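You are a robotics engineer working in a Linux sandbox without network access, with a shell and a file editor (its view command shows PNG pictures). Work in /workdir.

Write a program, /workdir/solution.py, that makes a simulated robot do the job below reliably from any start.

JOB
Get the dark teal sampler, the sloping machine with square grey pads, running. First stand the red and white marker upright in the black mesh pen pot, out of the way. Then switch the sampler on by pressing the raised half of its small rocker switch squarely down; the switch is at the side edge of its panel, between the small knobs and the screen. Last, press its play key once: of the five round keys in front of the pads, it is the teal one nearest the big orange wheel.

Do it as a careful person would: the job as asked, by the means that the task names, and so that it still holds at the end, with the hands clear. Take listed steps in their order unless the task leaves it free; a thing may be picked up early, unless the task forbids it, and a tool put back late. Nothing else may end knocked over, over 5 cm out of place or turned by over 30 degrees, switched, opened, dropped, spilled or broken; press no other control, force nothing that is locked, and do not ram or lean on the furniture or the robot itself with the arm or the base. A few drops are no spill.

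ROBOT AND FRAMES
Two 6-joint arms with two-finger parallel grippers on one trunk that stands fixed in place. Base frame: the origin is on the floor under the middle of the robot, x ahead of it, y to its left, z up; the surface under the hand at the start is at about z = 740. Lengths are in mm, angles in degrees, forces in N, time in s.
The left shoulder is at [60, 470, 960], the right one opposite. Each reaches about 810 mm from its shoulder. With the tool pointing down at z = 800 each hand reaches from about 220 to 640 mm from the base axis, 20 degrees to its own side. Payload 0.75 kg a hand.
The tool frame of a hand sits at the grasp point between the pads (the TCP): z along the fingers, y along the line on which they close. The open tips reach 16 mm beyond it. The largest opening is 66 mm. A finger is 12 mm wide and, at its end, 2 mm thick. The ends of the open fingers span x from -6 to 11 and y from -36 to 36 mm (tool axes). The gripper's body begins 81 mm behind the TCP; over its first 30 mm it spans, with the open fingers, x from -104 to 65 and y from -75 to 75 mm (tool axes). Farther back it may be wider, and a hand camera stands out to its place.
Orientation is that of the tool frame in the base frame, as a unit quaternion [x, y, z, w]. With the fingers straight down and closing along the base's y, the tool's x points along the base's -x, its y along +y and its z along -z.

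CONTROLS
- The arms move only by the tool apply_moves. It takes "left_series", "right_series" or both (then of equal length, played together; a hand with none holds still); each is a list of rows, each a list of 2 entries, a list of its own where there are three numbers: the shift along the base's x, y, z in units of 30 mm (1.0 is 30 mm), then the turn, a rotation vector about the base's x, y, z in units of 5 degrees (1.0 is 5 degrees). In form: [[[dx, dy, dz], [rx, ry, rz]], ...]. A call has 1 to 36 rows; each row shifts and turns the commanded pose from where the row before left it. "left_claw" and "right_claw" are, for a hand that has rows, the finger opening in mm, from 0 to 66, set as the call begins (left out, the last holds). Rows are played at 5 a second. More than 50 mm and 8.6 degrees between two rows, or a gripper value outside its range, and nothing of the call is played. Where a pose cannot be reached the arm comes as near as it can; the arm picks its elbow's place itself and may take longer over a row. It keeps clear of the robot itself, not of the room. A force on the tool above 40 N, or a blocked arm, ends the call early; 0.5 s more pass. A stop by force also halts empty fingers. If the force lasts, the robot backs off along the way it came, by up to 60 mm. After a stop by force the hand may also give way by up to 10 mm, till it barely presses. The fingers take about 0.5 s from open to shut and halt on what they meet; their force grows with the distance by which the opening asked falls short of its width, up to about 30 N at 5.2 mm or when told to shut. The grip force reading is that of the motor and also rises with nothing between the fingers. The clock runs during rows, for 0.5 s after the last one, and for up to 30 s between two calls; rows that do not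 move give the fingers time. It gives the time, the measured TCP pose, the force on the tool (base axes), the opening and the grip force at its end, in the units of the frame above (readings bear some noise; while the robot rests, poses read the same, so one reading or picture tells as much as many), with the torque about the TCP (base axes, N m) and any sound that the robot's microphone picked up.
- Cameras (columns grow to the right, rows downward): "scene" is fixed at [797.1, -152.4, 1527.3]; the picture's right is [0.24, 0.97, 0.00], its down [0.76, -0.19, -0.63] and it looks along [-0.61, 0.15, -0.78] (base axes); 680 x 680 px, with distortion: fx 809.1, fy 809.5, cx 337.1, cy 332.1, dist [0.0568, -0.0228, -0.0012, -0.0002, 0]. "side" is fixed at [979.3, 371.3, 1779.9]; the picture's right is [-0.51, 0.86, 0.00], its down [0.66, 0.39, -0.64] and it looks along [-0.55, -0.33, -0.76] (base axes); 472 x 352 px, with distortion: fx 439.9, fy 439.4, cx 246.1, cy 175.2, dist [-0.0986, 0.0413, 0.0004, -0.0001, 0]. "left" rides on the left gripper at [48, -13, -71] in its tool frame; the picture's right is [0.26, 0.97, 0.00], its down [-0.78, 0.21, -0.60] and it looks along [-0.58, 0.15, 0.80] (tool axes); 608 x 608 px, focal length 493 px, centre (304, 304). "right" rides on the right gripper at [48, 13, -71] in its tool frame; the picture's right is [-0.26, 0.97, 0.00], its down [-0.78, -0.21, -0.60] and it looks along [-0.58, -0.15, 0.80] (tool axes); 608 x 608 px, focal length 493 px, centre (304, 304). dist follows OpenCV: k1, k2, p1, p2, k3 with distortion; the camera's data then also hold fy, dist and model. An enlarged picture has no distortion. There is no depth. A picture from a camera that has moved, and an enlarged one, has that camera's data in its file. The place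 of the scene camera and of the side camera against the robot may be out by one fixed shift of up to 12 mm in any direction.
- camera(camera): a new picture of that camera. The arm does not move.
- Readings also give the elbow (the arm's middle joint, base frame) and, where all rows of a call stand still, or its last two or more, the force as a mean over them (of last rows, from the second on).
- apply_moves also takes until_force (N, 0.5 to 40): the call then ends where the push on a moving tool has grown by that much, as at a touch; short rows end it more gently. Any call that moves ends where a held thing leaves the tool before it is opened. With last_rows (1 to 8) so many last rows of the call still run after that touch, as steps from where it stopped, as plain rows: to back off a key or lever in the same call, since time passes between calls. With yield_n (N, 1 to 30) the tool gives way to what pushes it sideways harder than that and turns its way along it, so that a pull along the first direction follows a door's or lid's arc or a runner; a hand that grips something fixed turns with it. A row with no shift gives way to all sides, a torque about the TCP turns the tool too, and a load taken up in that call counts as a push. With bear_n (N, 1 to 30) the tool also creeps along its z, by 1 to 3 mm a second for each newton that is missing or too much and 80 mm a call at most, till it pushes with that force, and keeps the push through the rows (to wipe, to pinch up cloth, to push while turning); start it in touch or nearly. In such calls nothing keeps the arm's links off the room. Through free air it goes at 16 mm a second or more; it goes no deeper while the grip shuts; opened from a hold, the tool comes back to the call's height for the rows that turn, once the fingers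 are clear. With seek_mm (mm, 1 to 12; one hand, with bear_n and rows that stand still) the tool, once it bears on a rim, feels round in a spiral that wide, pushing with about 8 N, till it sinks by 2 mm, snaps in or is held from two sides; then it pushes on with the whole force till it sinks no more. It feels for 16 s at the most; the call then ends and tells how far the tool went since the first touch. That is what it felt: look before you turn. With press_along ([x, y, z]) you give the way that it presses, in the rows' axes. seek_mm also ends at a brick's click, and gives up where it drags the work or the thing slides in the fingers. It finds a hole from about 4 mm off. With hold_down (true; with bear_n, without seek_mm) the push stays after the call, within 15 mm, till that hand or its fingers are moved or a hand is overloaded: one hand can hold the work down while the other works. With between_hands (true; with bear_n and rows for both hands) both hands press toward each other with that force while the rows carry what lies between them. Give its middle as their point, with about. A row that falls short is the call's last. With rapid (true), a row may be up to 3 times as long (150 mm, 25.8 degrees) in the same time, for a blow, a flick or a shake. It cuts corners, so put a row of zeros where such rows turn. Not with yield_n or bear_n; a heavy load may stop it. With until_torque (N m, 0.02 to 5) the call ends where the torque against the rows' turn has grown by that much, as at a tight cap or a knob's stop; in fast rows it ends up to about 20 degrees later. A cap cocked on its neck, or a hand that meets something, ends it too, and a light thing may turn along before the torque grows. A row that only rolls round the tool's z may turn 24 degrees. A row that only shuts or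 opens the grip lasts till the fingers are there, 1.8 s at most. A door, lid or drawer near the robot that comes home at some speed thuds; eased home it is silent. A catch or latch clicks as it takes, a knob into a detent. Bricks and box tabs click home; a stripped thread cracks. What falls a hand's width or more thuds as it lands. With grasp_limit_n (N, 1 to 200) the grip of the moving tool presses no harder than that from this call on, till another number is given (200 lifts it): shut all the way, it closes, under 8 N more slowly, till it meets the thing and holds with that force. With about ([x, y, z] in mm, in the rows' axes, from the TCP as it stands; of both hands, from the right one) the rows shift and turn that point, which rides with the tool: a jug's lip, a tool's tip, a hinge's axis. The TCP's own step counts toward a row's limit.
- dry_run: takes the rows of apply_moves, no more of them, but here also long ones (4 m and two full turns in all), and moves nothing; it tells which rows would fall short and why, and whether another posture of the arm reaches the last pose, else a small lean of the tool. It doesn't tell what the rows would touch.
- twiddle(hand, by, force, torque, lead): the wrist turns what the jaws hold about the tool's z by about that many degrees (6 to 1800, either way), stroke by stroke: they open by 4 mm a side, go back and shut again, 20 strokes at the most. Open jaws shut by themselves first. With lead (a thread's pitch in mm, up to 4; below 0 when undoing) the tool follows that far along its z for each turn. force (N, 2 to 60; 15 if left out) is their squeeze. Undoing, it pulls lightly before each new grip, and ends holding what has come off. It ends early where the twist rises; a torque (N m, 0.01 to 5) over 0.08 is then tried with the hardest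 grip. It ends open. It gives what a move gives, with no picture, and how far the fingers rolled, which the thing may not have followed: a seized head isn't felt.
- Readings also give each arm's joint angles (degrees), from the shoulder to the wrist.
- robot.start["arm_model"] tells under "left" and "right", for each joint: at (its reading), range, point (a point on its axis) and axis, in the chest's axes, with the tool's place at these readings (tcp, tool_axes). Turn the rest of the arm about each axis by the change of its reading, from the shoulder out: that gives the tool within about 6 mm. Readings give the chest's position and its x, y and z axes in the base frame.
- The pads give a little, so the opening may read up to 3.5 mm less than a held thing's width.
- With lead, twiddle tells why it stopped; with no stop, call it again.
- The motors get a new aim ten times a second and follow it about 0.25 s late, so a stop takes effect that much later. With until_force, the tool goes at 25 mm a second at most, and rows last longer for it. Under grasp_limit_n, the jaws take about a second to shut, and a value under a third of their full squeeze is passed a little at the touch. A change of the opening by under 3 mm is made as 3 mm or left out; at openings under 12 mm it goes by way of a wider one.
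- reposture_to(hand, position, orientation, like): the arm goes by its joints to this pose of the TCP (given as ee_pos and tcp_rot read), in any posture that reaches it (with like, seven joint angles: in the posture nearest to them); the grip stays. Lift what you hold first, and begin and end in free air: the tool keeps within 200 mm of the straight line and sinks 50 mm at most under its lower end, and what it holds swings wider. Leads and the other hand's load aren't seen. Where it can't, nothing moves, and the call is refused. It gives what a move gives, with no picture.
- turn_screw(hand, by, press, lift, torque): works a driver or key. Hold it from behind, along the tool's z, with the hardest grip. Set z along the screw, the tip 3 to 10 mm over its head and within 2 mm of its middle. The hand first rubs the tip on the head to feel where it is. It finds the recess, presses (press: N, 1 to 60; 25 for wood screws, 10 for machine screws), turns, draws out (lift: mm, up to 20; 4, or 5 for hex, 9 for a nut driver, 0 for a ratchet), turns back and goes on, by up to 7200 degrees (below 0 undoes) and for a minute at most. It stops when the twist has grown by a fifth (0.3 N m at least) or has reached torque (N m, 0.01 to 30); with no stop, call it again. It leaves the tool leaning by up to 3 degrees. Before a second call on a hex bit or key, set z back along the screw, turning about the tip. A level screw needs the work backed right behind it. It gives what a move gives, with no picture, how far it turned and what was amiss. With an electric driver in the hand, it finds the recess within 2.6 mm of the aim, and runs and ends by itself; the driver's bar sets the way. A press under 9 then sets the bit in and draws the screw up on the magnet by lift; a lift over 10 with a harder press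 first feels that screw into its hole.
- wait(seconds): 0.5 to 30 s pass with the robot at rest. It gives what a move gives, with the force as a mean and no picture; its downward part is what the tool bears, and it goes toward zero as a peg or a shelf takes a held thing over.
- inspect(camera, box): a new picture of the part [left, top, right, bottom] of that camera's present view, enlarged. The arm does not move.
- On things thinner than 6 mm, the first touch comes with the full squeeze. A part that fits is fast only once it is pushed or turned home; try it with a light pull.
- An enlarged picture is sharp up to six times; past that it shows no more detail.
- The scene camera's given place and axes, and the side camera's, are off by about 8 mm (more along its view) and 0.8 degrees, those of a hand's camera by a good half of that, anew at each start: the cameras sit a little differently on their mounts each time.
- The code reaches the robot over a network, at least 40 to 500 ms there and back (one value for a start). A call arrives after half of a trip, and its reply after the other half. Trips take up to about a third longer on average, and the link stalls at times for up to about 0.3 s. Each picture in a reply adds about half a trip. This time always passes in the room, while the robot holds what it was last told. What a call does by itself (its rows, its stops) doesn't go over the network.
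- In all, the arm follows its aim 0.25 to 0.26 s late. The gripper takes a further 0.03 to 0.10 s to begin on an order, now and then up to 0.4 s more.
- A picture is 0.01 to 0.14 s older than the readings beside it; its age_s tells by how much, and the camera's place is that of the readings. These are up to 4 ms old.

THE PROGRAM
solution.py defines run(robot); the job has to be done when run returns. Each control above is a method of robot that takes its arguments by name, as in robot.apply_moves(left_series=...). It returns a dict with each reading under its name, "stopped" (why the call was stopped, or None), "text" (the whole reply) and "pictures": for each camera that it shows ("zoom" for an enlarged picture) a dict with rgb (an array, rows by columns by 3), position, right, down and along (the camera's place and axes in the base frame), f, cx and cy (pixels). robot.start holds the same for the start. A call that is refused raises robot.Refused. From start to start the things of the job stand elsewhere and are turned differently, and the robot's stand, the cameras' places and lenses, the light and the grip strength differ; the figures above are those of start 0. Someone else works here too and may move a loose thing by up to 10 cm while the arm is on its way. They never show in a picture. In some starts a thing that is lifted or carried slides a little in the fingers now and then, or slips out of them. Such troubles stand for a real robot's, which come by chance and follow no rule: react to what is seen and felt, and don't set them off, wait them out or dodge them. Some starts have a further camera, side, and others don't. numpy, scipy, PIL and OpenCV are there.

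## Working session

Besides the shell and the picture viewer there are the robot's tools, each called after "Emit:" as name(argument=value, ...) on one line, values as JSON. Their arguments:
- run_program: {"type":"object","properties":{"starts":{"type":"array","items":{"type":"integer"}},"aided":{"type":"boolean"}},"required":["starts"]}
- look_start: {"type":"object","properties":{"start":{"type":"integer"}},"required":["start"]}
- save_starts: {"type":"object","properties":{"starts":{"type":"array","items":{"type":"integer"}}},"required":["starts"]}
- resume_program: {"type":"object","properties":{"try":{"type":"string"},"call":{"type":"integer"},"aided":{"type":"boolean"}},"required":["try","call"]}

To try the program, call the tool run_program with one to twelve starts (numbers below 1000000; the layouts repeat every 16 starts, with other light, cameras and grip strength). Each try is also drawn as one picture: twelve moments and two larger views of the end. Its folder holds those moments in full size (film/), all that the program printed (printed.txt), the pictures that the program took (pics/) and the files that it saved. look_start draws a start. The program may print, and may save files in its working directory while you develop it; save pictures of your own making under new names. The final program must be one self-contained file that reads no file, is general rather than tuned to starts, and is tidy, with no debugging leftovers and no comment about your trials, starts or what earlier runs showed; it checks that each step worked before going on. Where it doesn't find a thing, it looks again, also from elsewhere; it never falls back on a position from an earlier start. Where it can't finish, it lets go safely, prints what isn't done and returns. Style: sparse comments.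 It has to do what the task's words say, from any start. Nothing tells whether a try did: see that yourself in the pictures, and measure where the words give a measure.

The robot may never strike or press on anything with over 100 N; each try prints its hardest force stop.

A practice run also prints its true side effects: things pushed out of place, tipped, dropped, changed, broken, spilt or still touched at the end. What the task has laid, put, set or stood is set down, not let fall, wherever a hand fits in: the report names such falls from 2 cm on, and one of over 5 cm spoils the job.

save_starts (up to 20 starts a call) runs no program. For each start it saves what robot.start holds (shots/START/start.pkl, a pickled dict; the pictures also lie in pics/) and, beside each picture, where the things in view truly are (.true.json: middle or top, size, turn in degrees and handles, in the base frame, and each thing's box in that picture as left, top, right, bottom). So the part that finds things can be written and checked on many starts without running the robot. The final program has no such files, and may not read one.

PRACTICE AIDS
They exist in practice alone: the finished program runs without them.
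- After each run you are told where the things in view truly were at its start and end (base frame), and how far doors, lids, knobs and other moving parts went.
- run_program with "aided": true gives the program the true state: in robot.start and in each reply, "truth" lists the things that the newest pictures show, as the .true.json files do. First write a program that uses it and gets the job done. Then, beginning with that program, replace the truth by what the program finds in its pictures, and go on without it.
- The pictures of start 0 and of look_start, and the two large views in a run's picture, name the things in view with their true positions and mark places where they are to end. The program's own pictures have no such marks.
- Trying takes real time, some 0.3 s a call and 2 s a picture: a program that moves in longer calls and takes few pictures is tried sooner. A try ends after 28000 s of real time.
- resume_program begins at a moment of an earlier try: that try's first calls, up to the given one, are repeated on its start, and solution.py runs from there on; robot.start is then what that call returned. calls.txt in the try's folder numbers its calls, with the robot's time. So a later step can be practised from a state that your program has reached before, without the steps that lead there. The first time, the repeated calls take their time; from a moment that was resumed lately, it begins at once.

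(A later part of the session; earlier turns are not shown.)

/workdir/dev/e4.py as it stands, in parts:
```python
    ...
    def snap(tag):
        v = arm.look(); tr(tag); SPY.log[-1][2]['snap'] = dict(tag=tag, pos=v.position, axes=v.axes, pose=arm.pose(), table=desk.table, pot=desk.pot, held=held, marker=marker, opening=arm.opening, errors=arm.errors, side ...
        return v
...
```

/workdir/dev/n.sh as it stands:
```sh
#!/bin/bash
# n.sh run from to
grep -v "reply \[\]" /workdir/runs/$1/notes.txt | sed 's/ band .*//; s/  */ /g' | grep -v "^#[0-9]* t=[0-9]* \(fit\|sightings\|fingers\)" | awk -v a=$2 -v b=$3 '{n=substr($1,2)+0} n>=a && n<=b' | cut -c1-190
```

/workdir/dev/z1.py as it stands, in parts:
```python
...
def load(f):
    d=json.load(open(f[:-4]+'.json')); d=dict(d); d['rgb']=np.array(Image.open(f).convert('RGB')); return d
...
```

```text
truly, parts that move: sampler power switch turns from -12 (shut) to 12 (open) degrees: -12 at the start, -12 to 12 on the way, 12 at the end; sampler play key slides from 0 (shut) to 2 (open) mm: -0 at the start, -0 to 2 on the way, -0 at the end; sampler tempo wheel turns from 0 (shut) to 270 (open) degrees: 90 at the start, 90 to 90 on the way, 90 at the end; sampler record gain knob turns from 0 (shut) to 270 (open) degrees: 135 at the start, 135 to 135 on the way, 135 at the end; sampler bar key slides from 0 (shut) to 2 (open) mm: -0 at the start, -0 to -0 on the way, -0 at the end; sampler step key slides from 0 (shut) to 2 (open) mm: -0 at the start, -0 to -0 on the way, -0 at the end; sampler tap key slides from 0 (shut) to 2 (open) mm: -0 at the start, -0 to -0 on the way, -0 at the end; sampler loop key slides from 0 (shut) to 2 (open) mm: -0 at the start, -0 to -0 on the way, -0 at the end
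press l 7 clicks 1
press r 5 clicks 1
The play key clicked once.
Done: the marker stands in the pot, the sampler is on and its play key was pressed.
calls 74 pics 22 cpu 13

start 221: the program ran to its end; ended at 199 s after 75 calls; force stops 0; side effects: none; picture: runs/044_start221/film.png
truly, at the start (base frame, mm): marker pen middle [351.0, 47.0, 749.0], turned -10.0 degrees; pen pot top [411.0, 141.0, 744.0], turned 76.0 degrees; sampler power switch middle [618.0, -33.0, 822.0], turned to -12.0 degrees (shut -12.0, open 12.0); sampler play key middle [564.0, -246.0, 807.0], slid to -0.0 (shut 0.0, open 2.0); sampler bar key middle [516.0, -146.0, 806.0], slid to -0.0 (shut 0.0, open 2.0); sampler step key middle [525.0, -166.0, 806.0], slid to -0.0 (shut 0.0, open 2.0); sampler tap key middle [535.0, -186.0, 806.0], slid to -0.0 (shut 0.0, open 2.0); sampler tempo wheel middle [514.0, -100.0, 814.0], turned to 90.0 degrees (shut 0.0, open 270.0); sampler undo key middle [544.0, -206.0, 806.0], slid to -0.0 (shut 0.0, open 2.0); sampler loop key middle [539.0, -135.0, 808.0], slid to -0.0 (shut 0.0, open 2.0); sampler song key middle [549.0, -155.0, 808.0], slid to -0.0 (shut 0.0, open 2.0); sampler trim key middle [558.0, -175.0, 808.0], slid to -0.0 (shut 0.0, open 2.0); pen pot middle [411.0, 141.0, 789.0], turned 76.0 degrees; sampler load key middle [567.0, -195.0, 808.0], slid to -0.0 (shut 0.0, open 2.0); sampler stop key middle [581.0, -282.0, 807.0], slid to -0.0 (shut 0.0, open 2.0); sampler decay slider middle [595.0, -152.0, 819.0], slid to 4.0 (shut 0.0, open 50.0)
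truly, at the end (base frame, mm): marker pen middle [412.0, 142.0, 811.0], turned 36.0 degrees; pen pot top [411.0, 141.0, 744.0], turned 76.0 degrees; sampler power switch middle [618.0, -33.0, 823.0], turned to 12.0 degrees (shut -12.0, open 12.0); sampler play key middle [564.0, -246.0, 807.0], slid to -0.0 (shut 0.0, open 2.0); computer mouse scroll wheel middle [392.0, 320.0, 767.0], turned to -0.0 degrees (shut 0.0, open 360.0); computer keyboard up key middle [337.0, 539.0, 748.0], slid to -0.0 (shut 0.0, open 2.0); computer keyboard right key middle [316.0, 535.0, 747.0], slid to -0.0 (shut 0.0, open 2.0); computer keyboard close bracket key middle [378.0, 547.0, 751.0], slid to -0.0 (shut 0.0, open 2.0); computer keyboard enter key middle [356.0, 554.0, 750.0], slid to -0.0 (shut 0.0, open 2.0); computer keyboard delete key middle [399.0, 551.0, 753.0], slid to -0.0 (shut 0.0, open 2.0); computer mouse middle [365.0, 319.0, 761.0], turned -92.0 degrees; computer keyboard slash key middle [333.0, 560.0, 748.0], slid to -0.0 (shut 0.0, open 2.0); computer keyboard down key middle [312.0, 556.0, 747.0], slid to -0.0 (shut 0.0, open 2.0); computer keyboard open bracket key middle [374.0, 568.0, 751.0], slid to -0.0 (shut 0.0, open 2.0); computer keyboard minus key middle [395.0, 572.0, 753.0], slid to -0.0 (shut 0.0, open 2.0); computer keyboard full stop key middle [329.0, 581.0, 748.0], slid to -0.0 (shut 0.0, open 2.0)
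truly, parts that move: sampler power switch turns from -12 (shut) to 12 (open) degrees: -12 at the start, -12 to 12 on the way, 12 at the end; sampler play key slides from 0 (shut) to 2 (open) mm: -0 at the start, -0 to 2 on the way, -0 at the end; sampler bar key slides from 0 (shut) to 2 (open) mm: -0 at the start, -0 to -0 on the way, -0 at the end; sampler step key slides from 0 (shut) to 2 (open) mm: -0 at the start, -0 to -0 on the way, -0 at the end; sampler tap key slides from 0 (shut) to 2 (open) mm: -0 at the start, -0 to -0 on the way, -0 at the end; sampler tempo wheel turns from 0 (shut) to 270 (open) degrees: 90 at the start, 90 to 90 on the way, 90 at the end; sampler undo key slides from 0 (shut) to 2 (open) mm: -0 at the start, -0 to -0 on the way, -0 at the end; sampler loop key slides from 0 (shut) to 2 (open) mm: -0 at the start, -0 to -0 on the way, -0 at the end
press r 7 clicks 1
press r 5 clicks 1
The play key clicked once.
Done: the marker stands in the pot, the sampler is on and its play key was pressed.
calls 76 pics 22 cpu 18

start 222: the program ran to its end; ended at 198 s after 74 calls; force stops 0; side effects: none; picture: runs/044_start222/film.png
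truly, at the start (base frame, mm): marker pen middle [277.0, 17.0, 749.0], turned 55.0 degrees; pen pot top [310.0, 177.0, 744.0], turned 7.0 degrees; sampler power switch middle [568.0, -33.0, 822.0], turned to -12.0 degrees (shut -12.0, open 12.0); sampler play key middle [514.0, -246.0, 807.0], slid to -0.0 (shut 0.0, open 2.0); sampler tempo wheel middle [464.0, -100.0, 814.0], turned to 90.0 degrees (shut 0.0, open 270.0); sampler bar key middle [466.0, -146.0, 806.0], slid to -0.0 (shut 0.0, open 2.0); sampler step key middle [475.0, -166.0, 806.0], slid to -0.0 (shut 0.0, open 2.0); sampler loop key middle [490.0, -135.0, 808.0], slid to -0.0 (shut 0.0, open 2.0); sampler tap key middle [485.0, -185.0, 806.0], slid to -0.0 (shut 0.0, open 2.0); sampler song key middle [499.0, -155.0, 808.0], slid to -0.0 (shut 0.0, open 2.0); sampler undo key middle [494.0, -205.0, 806.0], slid to -0.0 (shut 0.0, open 2.0); sampler record gain knob middle [513.0, -58.0, 823.0], turned to 135.0 degrees (shut 0.0, open 270.0); sampler trim key middle [508.0, -175.0, 808.0], slid to -0.0 (shut 0.0, open 2.0); sampler volume knob middle [529.0, -92.0, 823.0], turned to 135.0 degrees (shut 0.0, open 270.0); sampler attack slider middle [538.0, -127.0, 820.0], slid to 8.0 (shut 0.0, open 50.0); sampler load key middle [517.0, -194.0, 808.0], slid to -0.0 (shut 0.0, open 2.0)
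truly, at the end (base frame, mm): marker pen middle [318.0, 198.0, 812.0], turned 68.0 degrees; pen pot top [310.0, 177.0, 744.0], turned 7.0 degrees; sampler power switch middle [568.0, -33.0, 823.0], turned to 12.0 degrees (shut -12.0, open 12.0); sampler play key middle [514.0, -246.0, 807.0], slid to -0.0 (shut 0.0, open 2.0); computer mouse scroll wheel middle [342.0, 321.0, 767.0], turned to -0.0 degrees (shut 0.0, open 360.0); computer mouse middle [315.0, 319.0, 761.0], turned -92.0 degrees; charging pad middle [412.0, 400.0, 745.0], turned -90.0 degrees; computer keyboard enter key middle [306.0, 554.0, 750.0], slid to -0.0 (shut 0.0, open 2.0); midi keyboard tenor a key middle [581.0, 448.0, 794.0], turned to -0.0 degrees (shut 0.0, open 3.0); sampler save key middle [564.0, -355.0, 807.0], slid to -0.0 (shut 0.0, open 2.0); midi keyboard tenor g key middle [581.0, 472.0, 794.0], turned to -0.0 degrees (shut 0.0, open 3.0); midi keyboard middle d key middle [576.0, 378.0, 794.0], turned to -0.0 degrees (shut 0.0, open 3.0); sampler record key middle [548.0, -318.0, 807.0], slid to -0.0 (shut 0.0, open 2.0); midi keyboard tenor b key middle [587.0, 423.0, 794.0], turned to -0.0 degrees (shut 0.0, open 3.0); sampler erase key middle [581.0, -391.0, 807.0], slid to -0.0 (shut 0.0, open 2.0); midi keyboard middle c key middle [588.0, 403.0, 794.0], turned to -0.0 degrees (shut 0.0, open 3.0)
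truly, parts that move: sampler power switch turns from -12 (shut) to 12 (open) degrees: -12 at the start, -12 to 12 on the way, 12 at the end; sampler play key slides from 0 (shut) to 2 (open) mm: -0 at the start, -0 to 2 on the way, -0 at the end; sampler tempo wheel turns from 0 (shut) to 270 (open) degrees: 90 at the start, 90 to 90 on the way, 90 at the end; sampler bar key slides from 0 (shut) to 2 (open) mm: -0 at the start, -0 to -0 on the way, -0 at the end; sampler step key slides from 0 (shut) to 2 (open) mm: -0 at the start, -0 to -0 on the way, -0 at the end; sampler loop key slides from 0 (shut) to 2 (open) mm: -0 at the start, -0 to -0 on the way, -0 at the end; sampler tap key slides from 0 (shut) to 2 (open) mm: -0 at the start, -0 to -0 on the way, -0 at the end; sampler song key slides from 0 (shut) to 2 (open) mm: -0 at the start, -0 to -0 on the way, -0 at the end
press r 7 clicks 1
press r 5 clicks 1
The play key clicked once.
Done: the marker stands in the pot, the sampler is on and its play key was pressed.
calls 75 pics 22 cpu 20

start 223: the program ran to its end; ended at 214 s after 76 calls; force stops 0; side effects: none; picture: runs/044_start223/film.png
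truly, at the start (base frame, mm): marker pen middle [360.0, 39.0, 749.0], turned 45.0 degrees; pen pot top [317.0, 171.0, 744.0], turned 175.0 degrees; sampler power switch middle [618.0, -33.0, 822.0], turned to -12.0 degrees (shut -12.0, open 12.0); sampler play key middle [564.0, -246.0, 807.0], slid to -0.0 (shut 0.0, open 2.0); sampler tempo wheel middle [514.0, -100.0, 814.0], turned to 90.0 degrees (shut 0.0, open 270.0); sampler bar key middle [516.0, -146.0, 806.0], slid to -0.0 (shut 0.0, open 2.0); sampler step key middle [525.0, -166.0, 806.0], slid to -0.0 (shut 0.0, open 2.0); pen pot middle [317.0, 171.0, 789.0], turned 175.0 degrees; sampler loop key middle [540.0, -135.0, 808.0], slid to -0.0 (shut 0.0, open 2.0); sampler tap key middle [535.0, -185.0, 806.0], slid to -0.0 (shut 0.0, open 2.0); sampler song key middle [549.0, -155.0, 808.0], slid to -0.0 (shut 0.0, open 2.0); sampler undo key middle [544.0, -205.0, 806.0], slid to -0.0 (shut 0.0, open 2.0); sampler trim key middle [558.0, -175.0, 808.0], slid to -0.0 (shut 0.0, open 2.0); sampler record gain knob middle [563.0, -58.0, 823.0], turned to 135.0 degrees (shut 0.0, open 270.0); sampler volume knob middle [579.0, -92.0, 823.0], turned to 135.0 degrees (shut 0.0, open 270.0); sampler load key middle [567.0, -194.0, 808.0], slid to -0.0 (shut 0.0, open 2.0)
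truly, at the end (base frame, mm): marker pen middle [317.0, 173.0, 811.0], turned 63.0 degrees; sampler power switch middle [618.0, -33.0, 823.0], turned to 12.0 degrees (shut -12.0, open 12.0); sampler play key middle [564.0, -246.0, 807.0], slid to -0.0 (shut 0.0, open 2.0); computer mouse scroll wheel middle [392.0, 321.0, 767.0], turned to -0.0 degrees (shut 0.0, open 360.0); computer mouse middle [365.0, 319.0, 761.0], turned -92.0 degrees; computer keyboard enter key middle [356.0, 554.0, 750.0], slid to -0.0 (shut 0.0, open 2.0); charging pad middle [462.0, 400.0, 745.0], turned -90.0 degrees; sampler record key middle [598.0, -318.0, 807.0], slid to -0.0 (shut 0.0, open 2.0); sampler save key middle [614.0, -355.0, 807.0], slid to -0.0 (shut 0.0, open 2.0); sampler stop key middle [581.0, -282.0, 807.0], slid to -0.0 (shut 0.0, open 2.0); sampler erase key middle [631.0, -391.0, 807.0], slid to -0.0 (shut 0.0, open 2.0); pen pot middle [317.0, 171.0, 789.0], turned 175.0 degrees; computer keyboard space key middle [289.0, 672.0, 747.0], slid to -0.0 (shut 0.0, open 2.0); computer keyboard middle [333.0, 670.0, 746.0], turned -79.0 degrees; sampler undo key middle [544.0, -205.0, 806.0], slid to -0.0 (shut 0.0, open 2.0); midi keyboard tenor a key middle [631.0, 448.0, 794.0], turned to -0.0 degrees (shut 0.0, open 3.0)
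truly, parts that move: sampler power switch turns from -12 (shut) to 12 (open) degrees: -12 at the start, -12 to 12 on the way, 12 at the end; sampler play key slides from 0 (shut) to 2 (open) mm: -0 at the start, -0 to 2 on the way, -0 at the end; sampler tempo wheel turns from 0 (shut) to 270 (open) degrees: 90 at the start, 90 to 90 on the way, 90 at the end; sampler bar key slides from 0 (shut) to 2 (open) mm: -0 at the start, -0 to -0 on the way, -0 at the end; sampler step key slides from 0 (shut) to 2 (open) mm: -0 at the start, -0 to -0 on the way, -0 at the end; sampler loop key slides from 0 (shut) to 2 (open) mm: -0 at the start, -0 to -0 on the way, -0 at the end; sampler tap key slides from 0 (shut) to 2 (open) mm: -0 at the start, -0 to -0 on the way, -0 at the end; sampler song key slides from 0 (shut) to 2 (open) mm: -0 at the start, -0 to -0 on the way, -0 at the end
press r 7 clicks 1
press r 5 clicks 1
The play key clicked once.
Done: the marker stands in the pot, the sampler is on and its play key was pressed.
calls 77 pics 22 cpu 18
```

```bash
cd /workdir; echo == 217; dev/n.sh 044_start217 21 48; echo == 215;  n=$(grep LOST runs/044_start215/notes.txt | head -1 | sed 's/^#\([0-9]*\).*/\1/'); dev/n.sh 044_start215 $((n-10)) $((n+14))
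```

```text
== 217
#21 t=63 travel l [ 23.1 -1.6 114. 31.6 58.7 85.3] at [365.1 243.1 972.3] miss [ 1.1 0.3 -0.7]
#22 t=63 find_pot [359. 224. 740.9] 0.92 m [253. 185. 749.]/-111 p [368. 230. 789.]/-116
#23 t=66 travel l [ 38.4 -5.7 127.4 35.3 52.3 76.8] at [255.4 200.5 934.1] miss [0.6 1.1 1.1]
#24 t=66 find_marker [242. 178.3 749.9] m [253. 185. 749.]/-111 p [368. 230. 789.]/-116
#24 t=66 pick plan left 86 [230.2 136.2 761.7] held [-105. 0. 39. 26. -0. 6.] lean 21
#24 t=66 pick plan right 324 [230.2 136.2 761.7] held [-105. 0. 39. 26. -0. 6.] lean 21
#24 t=66 pick plan left 86 [230.2 136.2 761.7] held [-105. 0. 39. 26. -0. 6.] lean 21
#25 t=73 travel l [ 61.5 38.1 84.7 2.2 82.2 126.5] at [242.6 114.6 813.8] miss [-1.6 -0.3 -2.3]
#26 t=73 MARK 0.88 [243.9 179. 750.2] ax [-36. -93. 1.] moved [1.6 2.6] m [253. 185. 749.]/-111 p [368. 230. 789.]/-116
#27 t=76 line l [237.8 128.8 781.7] miss [-0.7 -1.5 -1.3] [-0.1 -0.3 0. ] F [1.2, -4.1, 5.2] op 42.2 el 90
#28 t=76 MARK 0.88 [244.2 179.1 750.3] ax [-36. -93. 1.] moved [0.4 0.8] m [253. 185. 749.]/-111 p [368. 230. 789.]/-116
#29 t=78 line l [233. 136.7 761.7] miss [ 2.2 -2.5 3.7] [-0.2 -0.2 0. ] F [6.2, -12.5, 13.4] op 41.1 el 92
#30 t=78 MARK 0.85 [244.4 179. 750.4] ax [-36. -93. 1.] moved [0.1 0.4] m [253. 185. 749.]/-111 p [368. 230. 789.]/-116
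#32 t=82 line l [234.9 135.3 788. ] miss [ 0. 1.6 -1.3] [0.4 0.3 0.1] F [2.0, -5.3, -8.9] op 18.9 el 92
#33 t=89 travel l [ 62.5 42. 80.1 -16.1 61.8 109.2] at [329.4 56.9 790.2] miss [ 0.7 -1.9 -0.4]
#34 t=92 line l [328.8 58.8 888.6] miss [-2.4 -0.1 -0.6] [0.1 0.3 0.2] F [-0.1, 0.5, -9.1] op 18.9 el 75
#36 t=104 travel l [ 57.3 34.3 78.6 -45.8 118.9 -45.9] at [358.3 238.4 982.5] miss [-1. 1.9 -0.1]
#37 t=104 MARK 0.87 [357.3 246.2 937.4] ax [ 7. 14. 99.] moved [6.6 0.9] m [369. 256. 934.]/67 p [368. 230. 789.]/-116
#37 t=104 HOLD [-105. -4. 40. 26. 1. 8.] 16.6
#37 t=104 find_pot [358. 223. 740.9] 0.79 m [369. 256. 934.]/67 p [368. 230. 789.]/-116
#37 t=104 POTSTAYS True
#38 t=108 line l [365.8 236.4 962. ] miss [-0.8 1.3 0.1] [0.1 0.1 0.4] F [-9.3, 12.1, 2.2] op 16.6 el 79
#39 t=110 line l [365.8 236.4 882. ] miss [ 0.4 0.1 -1.7] [-0.2 0.1 0.3] F [0.0, 0.2, 4.9] op 16.6 el 80
#40 t=110 MARK 0.95 [364.9 244.8 835.7] ax [ 6. 14. 99.] moved [0.4 1.2] m [377. 254. 832.]/68 p [368. 230. 789.]/-116
#40 t=110 HOLD [-104. -4. 40. 27. 0. 8.] 16.6
#41 t=114 line l [365.8 236.4 857.6] miss [ 1.2 -0.2 7.6] [ 0.3 -0.5 0.1] F [-10.6, 12.7, 15.1] op 16.6 el 80
#43 t=118 line l [356.3 181.6 900.1] miss [0.2 0.1 0.4] [-0.2 -0. -0.1] F [-8.5, 18.8, 3.2] op 42.5 el 65
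#44 t=121 travel l [ 52.1 27.3 68.7 -17.6 112. -34.9] at [ 347.7 192.2 1002.5] miss [0.6 0.2 1.9]
#45 t=121 find_pot [359. 225. 740.9] 0.74 m [368. 227. 805.]/-113 p [369. 232. 789.]/-115
#46 t=127 travel l [ 56.4 -2.5 109.2 -30.1 64.2 -127.9] at [ 340.7 209.7 1002.4] miss [-0.9 -0.1 -0. ]
#47 t=127 find_pot [358. 225. 740.9] 0.70 m [368. 227. 805.]/-113 p [369. 232. 789.]/-115
#47 t=127 STANDS True m [368. 227. 805.]/-113 p [369. 232. 789.]/-115
#47 t=127 press plan left 18 [ 33. -31. -89.] [ 8.1 -33. 15.4]
#47 t=127 press plan right inf False None
#47 t=127 press plan left 18 [ 33. -31. -89.] [ 8.1 -33. 15.4]
== 215
#26 t=72 travel l [ 49.8 -3.5 95.5 2.3 113. 5.5] at [ 219.9 269.8 1070.4] miss [-0.3 0.6 -1.2]
#27 t=72 find_pot [251. 289. 737.7] 0.63 m [354. 106. 749.]/163 p [246. 290. 789.]/100
#28 t=78 travel l [ 52.3 42.6 52.7 0.9 109.8 2. ] at [339.9 103.7 929.7] miss [-0. 0.1 -2.6]
#29 t=78 find_marker [359.5 104.2 746.7] m [354. 106. 749.]/163 p [246. 290. 789.]/100
#29 t=78 pick plan left 8 [317.6 117.2 756. ] held [-101. 0. 49. 25. 0. 0.] lean -0
#29 t=78 pick plan right 279 [316.5 112.8 758.5] held [-105. -0. 39. 26. 0. 6.] lean 21
#29 t=78 pick plan left 8 [317.6 117.2 756. ] held [-101. 0. 49. 25. 0. 0.] lean -0
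#30 t=84 travel l [ 62.6 21. 116.3 -29.5 31.1 69.3] at [297.6 123.4 810. ] miss [ 0.6 -0.1 -2. ]
#31 t=84 MARK 0.81 [360.5 105.3 747.3] ax [-96. 29. 1.] moved [1.9 1.5] m [354. 106. 749.]/163 p [246. 290. 789.]/100
#32 t=87 line l [310.9 120.1 776.5] miss [ 0.6 -0.7 1.4] [-0.1 -0. 0.2] F [-7.7, 11.3, 6.4] op 42.0 el 114
#33 t=87 MARK 0.77 [360.5 105.3 747.3] ax [-96. 29. 1.] moved [0. 0.1] m [354. 106. 749.]/163 p [246. 290. 789.]/100
#34 t=89 line l [318.4 117.8 756. ] miss [0.8 0.2 1.1] [-0.3 0.1 0.6] F [-10.7, 13.0, 11.9] op 42.3 el 113
#35 t=89 MARK 0.72 [360.7 105.3 747.6] ax [-96. 29. 1.] moved [0.2 0.5] m [354. 106. 749.]/163 p [246. 290. 789.]/100
#36 t=91 reply ['stopped in row 1 (left hand): the force on the tool passed its limit at 40 N (the readings are from after the stop); the commanded']
#36 t=91 LOST pick
#38 t=95 line l [298.1 124.2 812. ] miss [0.1 4.4 3.4] [ 0.3 -0.2 0.6] F [8.9, -13.0, -8.9] op 42.3 el 117
#39 t=100 travel l [ 37.8 15.3 100.3 32.4 54.6 86.3] at [365.8 128.8 933.6] miss [1.9 5. 3.6]
#40 t=100 find_marker [359.9 102.8 746.7] m [355. 104. 749.]/161 p [246. 290. 789.]/100
#40 t=100 pick plan left 8 [318.5 117.1 756. ] held [-101. -0. 49. 25. -0. 0.] lean -0
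#40 t=100 pick plan right 279 [317.3 112.8 758.5] held [-105. -0. 39. 26. -0. 6.] lean 21
#40 t=100 pick plan left 8 [318.5 117.1 756. ] held [-101. -0. 49. 25. -0. 0.] lean -0
#41 t=108 travel l [ 62.1 20.7 116.7 -29. 30.2 66.7] at [297.8 128. 812.7] miss [-0.4 3.8 0.8]
#42 t=108 MARK 0.80 [362. 103.9 746.9] ax [-95. 32. 0.] moved [2.7 2. ] m [355. 104. 749.]/161 p [246. 290. 789.]/100
#43 t=110 line l [312.9 120.3 776.5] miss [-2.4 2.5 0.8] [0.4 0.3 0.2] F [-8.2, 11.5, 5.4] op 42.0 el 115
#44 t=112 line l [312.9 120.3 776.5] miss [-1.4 1.7 -1.9] [0.4 0.3 0.2] F [-6.9, 11.1, 5.9] op 42.0 el 115
#45 t=113 line l [312.9 120.3 776.5] miss [ 0.6 0.9 -0.8] [ 0.1 -0.3 0.2] F [-3.3, 5.5, -2.4] op 42.0 el 115
#46 t=113 MARK 0.76 [361.9 103.6 747.1] ax [-95. 32. 0.] moved [0.3 0.3] m [355. 104. 749.]/161 p [246. 290. 789.]/100
#47 t=115 line l [320.3 117.6 756. ] miss [-0.8 1.6 1.1] [-0.1 -0.1 0.5] F [-11.6, 14.2, 13.6] op 42.6 el 114
#48 t=115 MARK 0.73 [361.9 103.6 747.3] ax [-95. 32. 0.] moved [0.1 0.4] m [355. 104. 749.]/161 p [246. 290. 789.]/100
#50 t=119 line l [322.3 117.7 782. ] miss [ 0.9 -0.8 -0.5] [-0.4 0.1 0.4] F [4.3, -5.4, -11.0] op 18.9 el 113
```

```bash
cd /workdir; cat > dev/z2.py <<'E'
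import sys,glob,pickle,re,numpy as np
np.set_printoptions(suppress=True,precision=1,linewidth=200)
num=lambda s:np.array([float(x) for x in s.split()])
E=[]
for run in sorted(sum((glob.glob('runs/%s_start*'%p) for p in sys.argv[1:]),[])):
    try: N=open(run+'/notes.txt').read().split('\n')
    except: continue
    st=[i for i,l in enumerate(N) if 'STANDS True' in l]
    if not st or ' m [' not in N[st[-1]]: continue
    mk=[i for i in range(st[-1]) if ' MARK ' in N[i]][-1]
    m=re.search(r'#(\d+).*MARK (\S+) \[(.*?)\] ax \[(.*?)\].* m \[(.*?)\].* p \[(.*?)\]',N[mk])
    if not m: continue
    L=pickle.load(open(run+'/log.pkl','rb')); snap=L[int(m[1])-1][2]['snap']
    est,ax,tm,tp=num(m[3]),num(m[4])/100,num(m[5]),num(m[6])
    ax=ax*np.sign(ax[2]); e=(tm-tp)[:2]-(est-snap['pot'])[:2]; ez=tm[2]-740-(est[2]-snap['table'])
    ln=[l for l in N[mk:st[-1]] if ' line ' in l][0]; q=re.search(r'miss \[(.*?)\].*F \[(.*?)\]',ln)
    f=re.search(r' m \[(.*?)\].* p \[(.*?)\]',N[st[-1]]); fm,fp=num(f[1]),num(f[2])
    rim=(tm-tp)[:2]+26*ax[:2]
    E.append(np.r_[e,ez])
    print(run[5:].ljust(13),'lean %4.1f'%np.degrees(np.arccos(min(ax[2]/np.linalg.norm(ax),1))),'err',e,'%.1f'%ez,'rim r %.0f'%np.hypot(*rim),'foot r %.0f'%np.hypot(*((tm-tp)[:2]-67*ax[:2])),'miss',num(q[1]),'Fz',q[2].split(',')[2],'end r %.0f z %.0f'%(np.hypot(*(fm-fp)[:2]),fm[2]),'pot moved %.0f'%np.hypot(*(fp-tp)[:2]))
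E=np.array(E); print(E.mean(0),E.std(0),np.percentile(np.hypot(E[:,0],E[:,1]),[50,90,100]))
E
python3 dev/z2.py 03[0-7] 043 044
```

```text
032_start21   lean  0.6 err [1.1 2.6] -1.6 rim r 2 foot r 2 miss [-1.4  0.7  0.9] Fz  6.9 end r 3 z 811 pot moved 0
032_start24   lean  5.7 err [-3.1 -2.8] -2.3 rim r 24 foot r 15 miss [ 2.3 -1.1  2.6] Fz  14.3 end r 22 z 812 pot moved 0
032_start36   lean 18.4 err [-10.5   1.8] -5.9 rim r 6 foot r 23 miss [-0.7  1.8  3.9] Fz  5.9 end r 6 z 805 pot moved 0
033_start15   lean  0.0 err [-2.2  0.5] -3.6 rim r 0 foot r 0 miss [0.8 1.  1. ] Fz  8.1 end r 1 z 811 pot moved 0
033_start21   lean  7.0 err [0.9 2.6] -1.9 rim r 21 foot r 10 miss [-0.9  0.3  1.9] Fz  8.4 end r 21 z 812 pot moved 0
033_start22   lean  6.4 err [3.4 1.9] -3.3 rim r 22 foot r 12 miss [-0.9  0.9  3.2] Fz  12.1 end r 22 z 812 pot moved 0
033_start23   lean  0.6 err [4.8 2.2] -3.0 rim r 5 foot r 6 miss [-0.3  0.5  1.7] Fz  10.9 end r 5 z 811 pot moved 0
033_start25   lean  0.0 err [2.  2.7] -1.8 rim r 4 foot r 4 miss [ 1.4 -0.9  1.7] Fz  7.5 end r 3 z 811 pot moved 0
033_start36   lean  0.6 err [ 1.5 -2.7] -2.6 rim r 4 foot r 4 miss [0.7 3.  3.6] Fz  6.1 end r 2 z 811 pot moved 0
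034_start26   lean  6.4 err [0.7 1.4] -1.5 rim r 20 foot r 11 miss [ 0.7 -1.1  0.6] Fz  9.5 end r 23 z 812 pot moved 1
034_start27   lean 14.7 err [2.4 2.3] -0.7 rim r 28 foot r 4 miss [ 1.  -1.1  1.3] Fz  8.1 end r 19 z 811 pot moved 1
034_start28   lean  0.0 err [-0.6 -0.6] 0.7 rim r 1 foot r 1 miss [-0.4  0.1  0.1] Fz  4.8 end r 2 z 811 pot moved 0
034_start29   lean  0.6 err [-1.1  0.7] -0.6 rim r 3 foot r 3 miss [-0.6 -0.6  1.3] Fz  4.5 end r 1 z 811 pot moved 0
034_start30   lean  7.7 err [ 0.2 -0.8] -1.3 rim r 23 foot r 10 miss [-0.2  0.3  1. ] Fz  8.0 end r 22 z 812 pot moved 0
034_start32   lean  0.8 err [3.  0.8] -1.2 rim r 6 foot r 5 miss [ 0.5 -0.5 -0.6] Fz  8.4 end r 3 z 811 pot moved 0
034_start33   lean  8.1 err [1.8 1. ] 0.8 rim r 25 foot r 12 miss [ 0.4 -0.5 -1. ] Fz  7.1 end r 22 z 812 pot moved 0
034_start34   lean 15.0 err [2.1 0.1] 0.8 rim r 25 foot r 2 miss [-1.   1.4 -0.3] Fz  8.4 end r 20 z 811 pot moved 0
037_start106  lean  1.3 err [0.1 1.3] -2.2 rim r 2 foot r 2 miss [-0.3  0.5  0.8] Fz  7.3 end r 1 z 811 pot moved 0
037_start107  lean 14.3 err [-0.3  1.1] -1.7 rim r 26 foot r 3 miss [0.3 1.4 1.5] Fz  9.2 end r 20 z 811 pot moved 1
037_start110  lean  6.2 err [2.5 1.5] -1.1 rim r 23 foot r 13 miss [-0.4  0.1  1.2] Fz  7.9 end r 23 z 812 pot moved 0
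037_start114  lean  1.8 err [-0.4  1. ] -0.1 rim r 3 foot r 2 miss [ 0.4 -0.5 -0.4] Fz  5.1 end r 1 z 811 pot moved 0
043_start200  lean  1.3 err [ 3.3 -1.9] -2.6 rim r 6 foot r 5 miss [-0.8 -0.2  1.2] Fz  12.8 end r 1 z 811 pot moved 0
043_start201  lean  7.8 err [-0.2  1.4] -2.5 rim r 26 foot r 13 miss [-0.  -0.6  2.2] Fz  9.4 end r 22 z 812 pot moved 0
043_start202  lean  0.6 err [0.2 0.6] -2.5 rim r 1 foot r 2 miss [ 0.9 -0.6  1.3] Fz  9.5 end r 1 z 811 pot moved 0
043_start203  lean 14.5 err [2.7 0.1] -0.4 rim r 25 foot r 3 miss [-0.7  1.5  1.3] Fz  8.3 end r 19 z 811 pot moved 0
043_start204  lean  1.3 err [-1.1  0.8] -2.1 rim r 2 foot r 1 miss [ 1.2 -0.3  1.2] Fz  11.5 end r 0 z 811 pot moved 0
043_start205  lean  1.3 err [0.4 1. ] -0.3 rim r 4 foot r 4 miss [ 0.1 -0.4 -0.3] Fz  7.0 end r 1 z 811 pot moved 0
043_start206  lean  7.8 err [2.7 0.8] -1.0 rim r 27 foot r 15 miss [ 1.3 -1.3  0.7] Fz  8.3 end r 23 z 812 pot moved 0
043_start207  lean  0.6 err [-1.5  1.1] -1.3 rim r 0 foot r 1 miss [0.1 1.7 1. ] Fz  8.5 end r 4 z 811 pot moved 0
043_start208  lean  7.3 err [1.7 0.3] -1.5 rim r 25 foot r 14 miss [0.1 0.4 0.6] Fz  5.9 end r 24 z 812 pot moved 0
043_start209  lean  0.0 err [0.1 0.9] -1.2 rim r 1 foot r 1 miss [-0.7  0.4  0.7] Fz  9.3 end r 2 z 811 pot moved 0
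043_start210  lean 16.3 err [-1.1  1.2] 1.4 rim r 26 foot r 2 miss [ 1.1  0.2 -0.3] Fz  8.0 end r 20 z 811 pot moved 0
043_start211  lean  6.9 err [2.5 1.5] -0.6 rim r 25 foot r 14 miss [ 0.8 -1.9  1.5] Fz  5.0 end r 23 z 812 pot moved 0
044_start212  lean  2.3 err [-3.7 -2.8] 1.9 rim r 3 foot r 7 miss [-0.6  3.8  3. ] Fz  5.5 end r 4 z 811 pot moved 0
044_start213  lean  7.1 err [-1.4 -0.2] -0.0 rim r 21 foot r 10 miss [-0.3 -1.   0. ] Fz  5.9 end r 21 z 812 pot moved 0
044_start214  lean  0.6 err [ 1.3 -0.1] -1.6 rim r 2 foot r 3 miss [0.2 0.5 0.4] Fz  7.8 end r 1 z 811 pot moved 0
044_start215  lean  1.1 err [-1.5  0.8] -2.3 rim r 3 foot r 4 miss [-1.3  1.   1.4] Fz  10.5 end r 2 z 811 pot moved 0
044_start216  lean  9.3 err [-0.8 -1.2] -0.1 rim r 21 foot r 6 miss [ 0.5 -1.6  0.9] Fz  9.3 end r 21 z 812 pot moved 1
044_start217  lean  8.7 err [3.1 3.2] -2.8 rim r 30 foot r 15 miss [ 1.2 -0.2  7.6] Fz  15.1 end r 5 z 805 pot moved 2
044_start218  lean  7.5 err [1.9 1.8] 0.5 rim r 20 foot r 8 miss [-1.  1.  0.] Fz  7.3 end r 21 z 812 pot moved 0
044_start219  lean 14.8 err [3.9 1. ] -0.5 rim r 25 foot r 1 miss [ 0.3 -0.1  2. ] Fz  6.0 end r 19 z 811 pot moved 0
044_start220  lean  0.8 err [-1.3 -0.5] -1.5 rim r 5 foot r 4 miss [-0.2 -0.6  0.6] Fz  4.7 end r 2 z 811 pot moved 0
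044_start221  lean  0.6 err [0.8 1.2] -0.6 rim r 1 foot r 1 miss [-0.5 -0.1 -0.3] Fz  6.2 end r 1 z 811 pot moved 0
044_start222  lean  7.3 err [0.7 0.9] -0.9 rim r 24 foot r 12 miss [-0.2  1.   1.1] Fz  10.7 end r 22 z 812 pot moved 0
044_start223  lean  0.6 err [0.4 1.4] -1.6 rim r 2 foot r 2 miss [0.3 1.2 0.9] Fz  7.9 end r 2 z 811 pot moved 0
[ 0.5  0.7 -1.3] [2.5 1.4 1.4] [ 1.9  4.1 10.7]
```

```bash
cd /workdir; python3 - <<'E'
import pickle
L=pickle.load(open('runs/044_start215/log.pkl','rb'))
for i in (33,35,46,48):
    print(i,L[i][0],{k:(len(v) if isinstance(v,list) else v) for k,v in L[i][1].items()}); print('\n'.join(l for l in L[i][2]['text'].split('\n') if not l.startswith(('right','chest'))))
E
cat > dev/z3.py <<'E'
import sys,glob,pickle,re,numpy as np
np.set_printoptions(suppress=True,precision=1,linewidth=200)
for run in sorted(sum((glob.glob('runs/%s_start*'%p) for p in sys.argv[1:]),[])):
    try: L=pickle.load(open(run+'/log.pkl','rb'))
    except: continue
    for i,(n,a,e) in enumerate(L):
        for side in('left','right'):
            if a.get(side+'_claw')==0 and n=='apply_moves' and not np.any(a[side+'_series']) and 'snap' in L[i-1][2]:
                s=L[i-1][2]['snap']; F=lambda k:np.array(L[k][2][side+'_force']); P=lambda k:np.array(L[k][2][side+'_ee_pos'])
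                print(run[5:].ljust(13),'table %.1f'%s['table'],'z %.1f'%(s['pose'][0][2]-s['table']),'lean %3.0f'%np.degrees(np.arcsin(s['pose'][1][2,1])),'Fz above %.0f'%F(i-4)[2],'down',F(i-2),'shut',F(i),'moved',P(i)-P(i-2),'op',e[side+'_opening'],'wrist',e[side+'_joint angles'][5],e['stopped'] and 'STOP' or '')
E
python3 dev/z3.py 034 037 043 044
```

```text
33 apply_moves {'left_series': 4, 'left_claw': 42.0, 'rapid': False}
clock: 89.1
left_ee_pos: [318.2, 122.8, 758.0]
left_tcp_rot: [0.136, 0.975, -0.02, 0.177]
left_force: [-10.7, 13.0, 11.9]
left_moment: [0.32, 0.09, 0.18]
left_opening: 42.3
left_grip_force: 1.0
left_joint angles: [60.0, 30.7, 0.0, 113.2, -35.3, 25.7, 74.7]
left_elbow: [162.0, 293.0, 1188.0]
left joints allow a turn about the tool's z of: [130.0, -100.0]
35 apply_moves {'left_series': 4, 'left_claw': 0.0, 'rapid': False}
clock: 90.8
left_ee_pos: [321.1, 124.4, 758.1]
left_tcp_rot: [0.137, 0.974, -0.017, 0.181]
left_force: [1.4, -1.6, -0.7]
left_mean force: [-9.5, 12.65, 12.71]
left_moment: [-0.37, 0.08, -0.08]
left_opening: 27.3
left_grip_force: 0.0
left_joint angles: [59.8, 30.8, 0.0, 113.3, -36.3, 25.8, 75.3]
left_elbow: [162.8, 292.9, 1187.0]
left joints allow a turn about the tool's z of: [140.0, -100.0]
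stops so far: 1, the hardest at 40 N
stopped in row 1 (left hand): the force on the tool passed its limit at 40 N (the readings are from after the stop); the commanded pose is now the measured one
46 apply_moves {'left_series': 4, 'left_claw': 42.0, 'rapid': False}
clock: 115.0
left_ee_pos: [318.5, 124.0, 758.0]
left_tcp_rot: [0.154, 0.972, -0.021, 0.178]
left_force: [-11.6, 14.2, 13.6]
left_moment: [0.32, 0.13, 0.2]
left_opening: 42.6
left_grip_force: 1.4
left_joint angles: [59.7, 30.4, 0.0, 113.8, -35.4, 24.7, 72.5]
left_elbow: [163.1, 294.1, 1187.7]
left joints allow a turn about the tool's z of: [140.0, -100.0]
stops so far: 1, the hardest at 40 N
48 apply_moves {'left_series': 4, 'left_claw': 0.0, 'rapid': False}
clock: 117.4
left_ee_pos: [321.3, 122.5, 757.9]
left_tcp_rot: [0.157, 0.971, -0.023, 0.178]
left_force: [-6.1, 8.7, 9.6]
left_mean force: [-7.32, 10.18, 10.88]
left_moment: [0.41, 0.09, 0.27]
left_opening: 18.9
left_grip_force: 24.3
left_joint angles: [59.4, 30.7, 0.0, 113.4, -35.3, 24.6, 71.9]
left_elbow: [164.0, 294.1, 1188.0]
left joints allow a turn about the tool's z of: [140.0, -100.0]
stops so far: 1, the hardest at 40 N
034_start26   table 739.8 z 20.4 lean  -7 Fz above 5 down [ 7.4 -7.1  8.6] shut [ 7.4 -6.1  6.5] moved [-1.2  0.3 -1.5] op 18.5 wrist 67.9 
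034_start27   table 739.3 z 19.8 lean   7 Fz above 5 down [ 1.2 -5.1  9.5] shut [ 0.6 -5.   7.2] moved [ 0.   0.6 -1.2] op 19.3 wrist 56.2 
034_start28   table 737.7 z 18.3 lean  -0 Fz above 6 down [ 3.  -9.8 10.3] shut [-3.7  4.2  8.6] moved [0.1 0.1 0. ] op 15.6 wrist 63.8 
034_start28   table 737.7 z 18.4 lean  -0 Fz above 6 down [ 0.1 -4.4  9.5] shut [-4.7  5.2  6.2] moved [0.4 0.4 0. ] op 15.6 wrist 68.7 
034_start29   table 738.7 z 19.0 lean   0 Fz above 4 down [-7.6 12.8 10.2] shut [-4.7  6.4  6.2] moved [ 1.8 -2.1  0.1] op 15.6 wrist 34.2 
034_start30   table 739.7 z 23.2 lean -14 Fz above 6 down [ 2.1 -0.8 12. ] shut [-0.8  2.7  8.6] moved [-1.1 -0.4 -2.8] op 17.4 wrist 66.0 
034_start32   table 738.5 z 23.3 lean  14 Fz above 5 down [ 10.9 -16.7  11.1] shut [ 5.8 -9.2  7.7] moved [-1.4  0.3 -1.5] op 19.1 wrist 81.2 
034_start32   table 738.5 z 23.7 lean  14 Fz above 5 down [  9.3 -17.6   4.4] shut [ 3.6 -4.6  5.3] moved [-0.5  1.  -1.2] op 16.5 wrist 90.5 
034_start33   table 739.2 z 18.6 lean   0 Fz above -8 down [ 4.5 -3.7  5.7] shut [-5.   6.4  4.8] moved [-0.3  0.2 -0.2] op 19.2 wrist 51.6 
034_start34   table 738.8 z 24.7 lean  21 Fz above 5 down [  3.8 -12.1  15.1] shut [  4.  -12.1  11. ] moved [-0.2  1.6 -3.6] op 16.5 wrist 69.1 
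037_start106  table 738.8 z 23.3 lean -14 Fz above 4 down [ 14.1 -14.1  12. ] shut [ 4.5 -3.3  8.1] moved [-1.7 -0.1 -2.4] op 17.4 wrist 81.5 
037_start107  table 743.3 z 19.6 lean   7 Fz above 5 down [-3.2  5.3  6.4] shut [-3.3  3.5  4.7] moved [ 0.1  0.5 -1.3] op 19.1 wrist 56.0 
037_start110  table 738.4 z 23.3 lean -14 Fz above 6 down [ 5.3 -2.7 11.6] shut [ 4.9 -2.4  7. ] moved [-1.8 -0.4 -2.9] op 16.6 wrist 65.4 
037_start114  table 738.7 z 19.3 lean  -0 Fz above 6 down [ 7.5 -6.2  8.1] shut [ 8.3 -6.4 10.9] moved [0.  0.1 0. ] op 15.7 wrist 56.3 
043_start200  table 739.4 z 22.4 lean  14 Fz above -7 down [ 12.3 -25.5  -7.2] shut [-2.4  5.7 -0.2] moved [-0.6  0.1  1.4] op 15.4 wrist 92.7 
043_start201  table 740.5 z 25.1 lean  21 Fz above -6 down [  8.6 -15.8  12. ] shut [ 3.8 -6.9  8.2] moved [-1.   1.4 -2.8] op 19.0 wrist 83.8 
043_start202  table 740.0 z 23.5 lean -14 Fz above 6 down [ 12.9 -11.9  11. ] shut [ 12.4 -10.5   8.7] moved [-1.4 -0.1 -1.9] op 18.4 wrist 82.0 
043_start203  table 741.7 z 19.6 lean   7 Fz above 5 down [ 0.1 -2.   8.1] shut [-2.6  2.2  6.2] moved [-0.2  0.7 -1. ] op 19.0 wrist 56.2 
043_start204  table 739.7 z 19.2 lean  -0 Fz above 3 down [ 0.9 -4.9  8.5] shut [-1.2 -0.3  8.8] moved [-1.1  1.2 -0.1] op 15.6 wrist 57.4 
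043_start205  table 738.9 z 19.4 lean  -0 Fz above 5 down [-5.4 11.8  5.7] shut [-6.1 11.9  5.2] moved [ 0.8 -1.8  0.1] op 15.7 wrist 34.4 
043_start206  table 740.1 z 22.6 lean -14 Fz above 6 down [ 6.4 -2.4 14.3] shut [2.1 0.1 8.6] moved [-1.6 -0.5 -2. ] op 18.2 wrist 65.7 
043_start207  table 738.9 z 19.5 lean  -0 Fz above -7 down [-0.5 -2.5  8.4] shut [-4.8  8.7  8.5] moved [-0.3  0.3  0. ] op 15.6 wrist 79.2 
043_start208  table 739.2 z 22.9 lean  14 Fz above -5 down [ 11.3 -17.4  12.2] shut [ 4.6 -6.4  8.6] moved [-0.8  0.8 -2. ] op 19.2 wrist 81.4 
043_start209  table 738.8 z 21.6 lean   7 Fz above 3 down [-12.3  14.3   9. ] shut [-10.5  11.1   5.8] moved [-0.2 -1.8 -1.2] op 19.0 wrist 43.1 
043_start210  table 740.8 z 24.6 lean -21 Fz above 5 down [ 10.2 -12.5  13.9] shut [ 7.  -6.4  8.5] moved [-1.   1.2 -3.6] op 15.4 wrist 75.7 
043_start211  table 738.5 z 23.2 lean  14 Fz above 6 down [-2.3  0.   9.2] shut [-6.1 11.   6.8] moved [ 1.   0.3 -1.1] op 19.2 wrist 54.8 
044_start212  table 740.7 z 21.3 lean  -0 Fz above -8 down [16.8 26.7 -4.8] shut [14.7 21.5 -1.2] moved [-0.3  0.   0.1] op 19.0 wrist 87.1 
044_start213  table 739.9 z 21.7 lean  -7 Fz above -9 down [  5.  -13.8   3.4] shut [  6.  -16.1   2. ] moved [-0.3  0.2 -0.9] op 18.4 wrist 81.4 
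044_start214  table 739.4 z 18.7 lean  -0 Fz above -7 down [ 11.1 -28.8  -3.9] shut [-3.   6.2 -0.3] moved [0.  1.2 1.1] op 15.4 wrist 90.3 
044_start215  table 737.7 z 19.4 lean  -0 Fz above 6 down [-10.7  13.   11.9] shut [ 1.4 -1.6 -0.7] moved [2.9 1.6 0.1] op 27.3 wrist 25.8 STOP
044_start215  table 737.7 z 19.3 lean  -0 Fz above -2 down [-11.6  14.2  13.6] shut [-6.1  8.7  9.6] moved [ 2.8 -1.5 -0.1] op 18.9 wrist 24.6 
044_start216  table 739.0 z 25.2 lean  21 Fz above -7 down [ 11.6 -14.7  16.1] shut [2.  0.7 9.4] moved [-1.3  1.1 -4.1] op 15.5 wrist 85.4 
044_start217  table 740.9 z 24.5 lean  21 Fz above 5 down [  6.2 -12.5  13.4] shut [ 3.5 -6.5 10.2] moved [-0.3  1.3 -2.4] op 18.9 wrist 69.0 
044_start218  table 738.2 z 21.2 lean  -7 Fz above 5 down [ 4.5 -2.3  9.2] shut [-5.9  8.7  6.7] moved [-0.4 -0.1 -1.4] op 18.9 wrist 67.5 
044_start218  table 738.2 z 21.0 lean  -7 Fz above 6 down [ 2.5 -2.2  9.7] shut [ 1.  -0.4  7.1] moved [-0.7 -0.1 -1.2] op 16.6 wrist 67.1 
044_start219  table 739.1 z 20.4 lean   7 Fz above 5 down [ 1.  -5.3  8.8] shut [ 2.9 -8.4  8.4] moved [ 0.1  0.3 -1.2] op 19.1 wrist 56.2 
044_start220  table 738.1 z 18.1 lean   0 Fz above 6 down [ 0.8 -4.6  6.6] shut [-1.6 -1.5  8.1] moved [-0.1  0.3  0. ] op 15.8 wrist 64.1 
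044_start221  table 739.9 z 19.1 lean   0 Fz above 5 down [-5.8 10.9  5.9] shut [-5.8  9.9  6.4] moved [ 0.3 -0.8 -0.1] op 15.6 wrist 34.5 
044_start222  table 742.1 z 23.4 lean -14 Fz above 5 down [ 5.8 -3.5 11.1] shut [-4.4  6.9  7.5] moved [-0.7 -0.5 -1.3] op 18.1 wrist 65.6 
044_start223  table 737.2 z 19.2 lean   0 Fz above 4 down [ 0.7 -4.7  6.2] shut [  4.9 -17.7   7.6] moved [ 0.1  0.8 -0.1] op 15.6 wrist 79.8 
```

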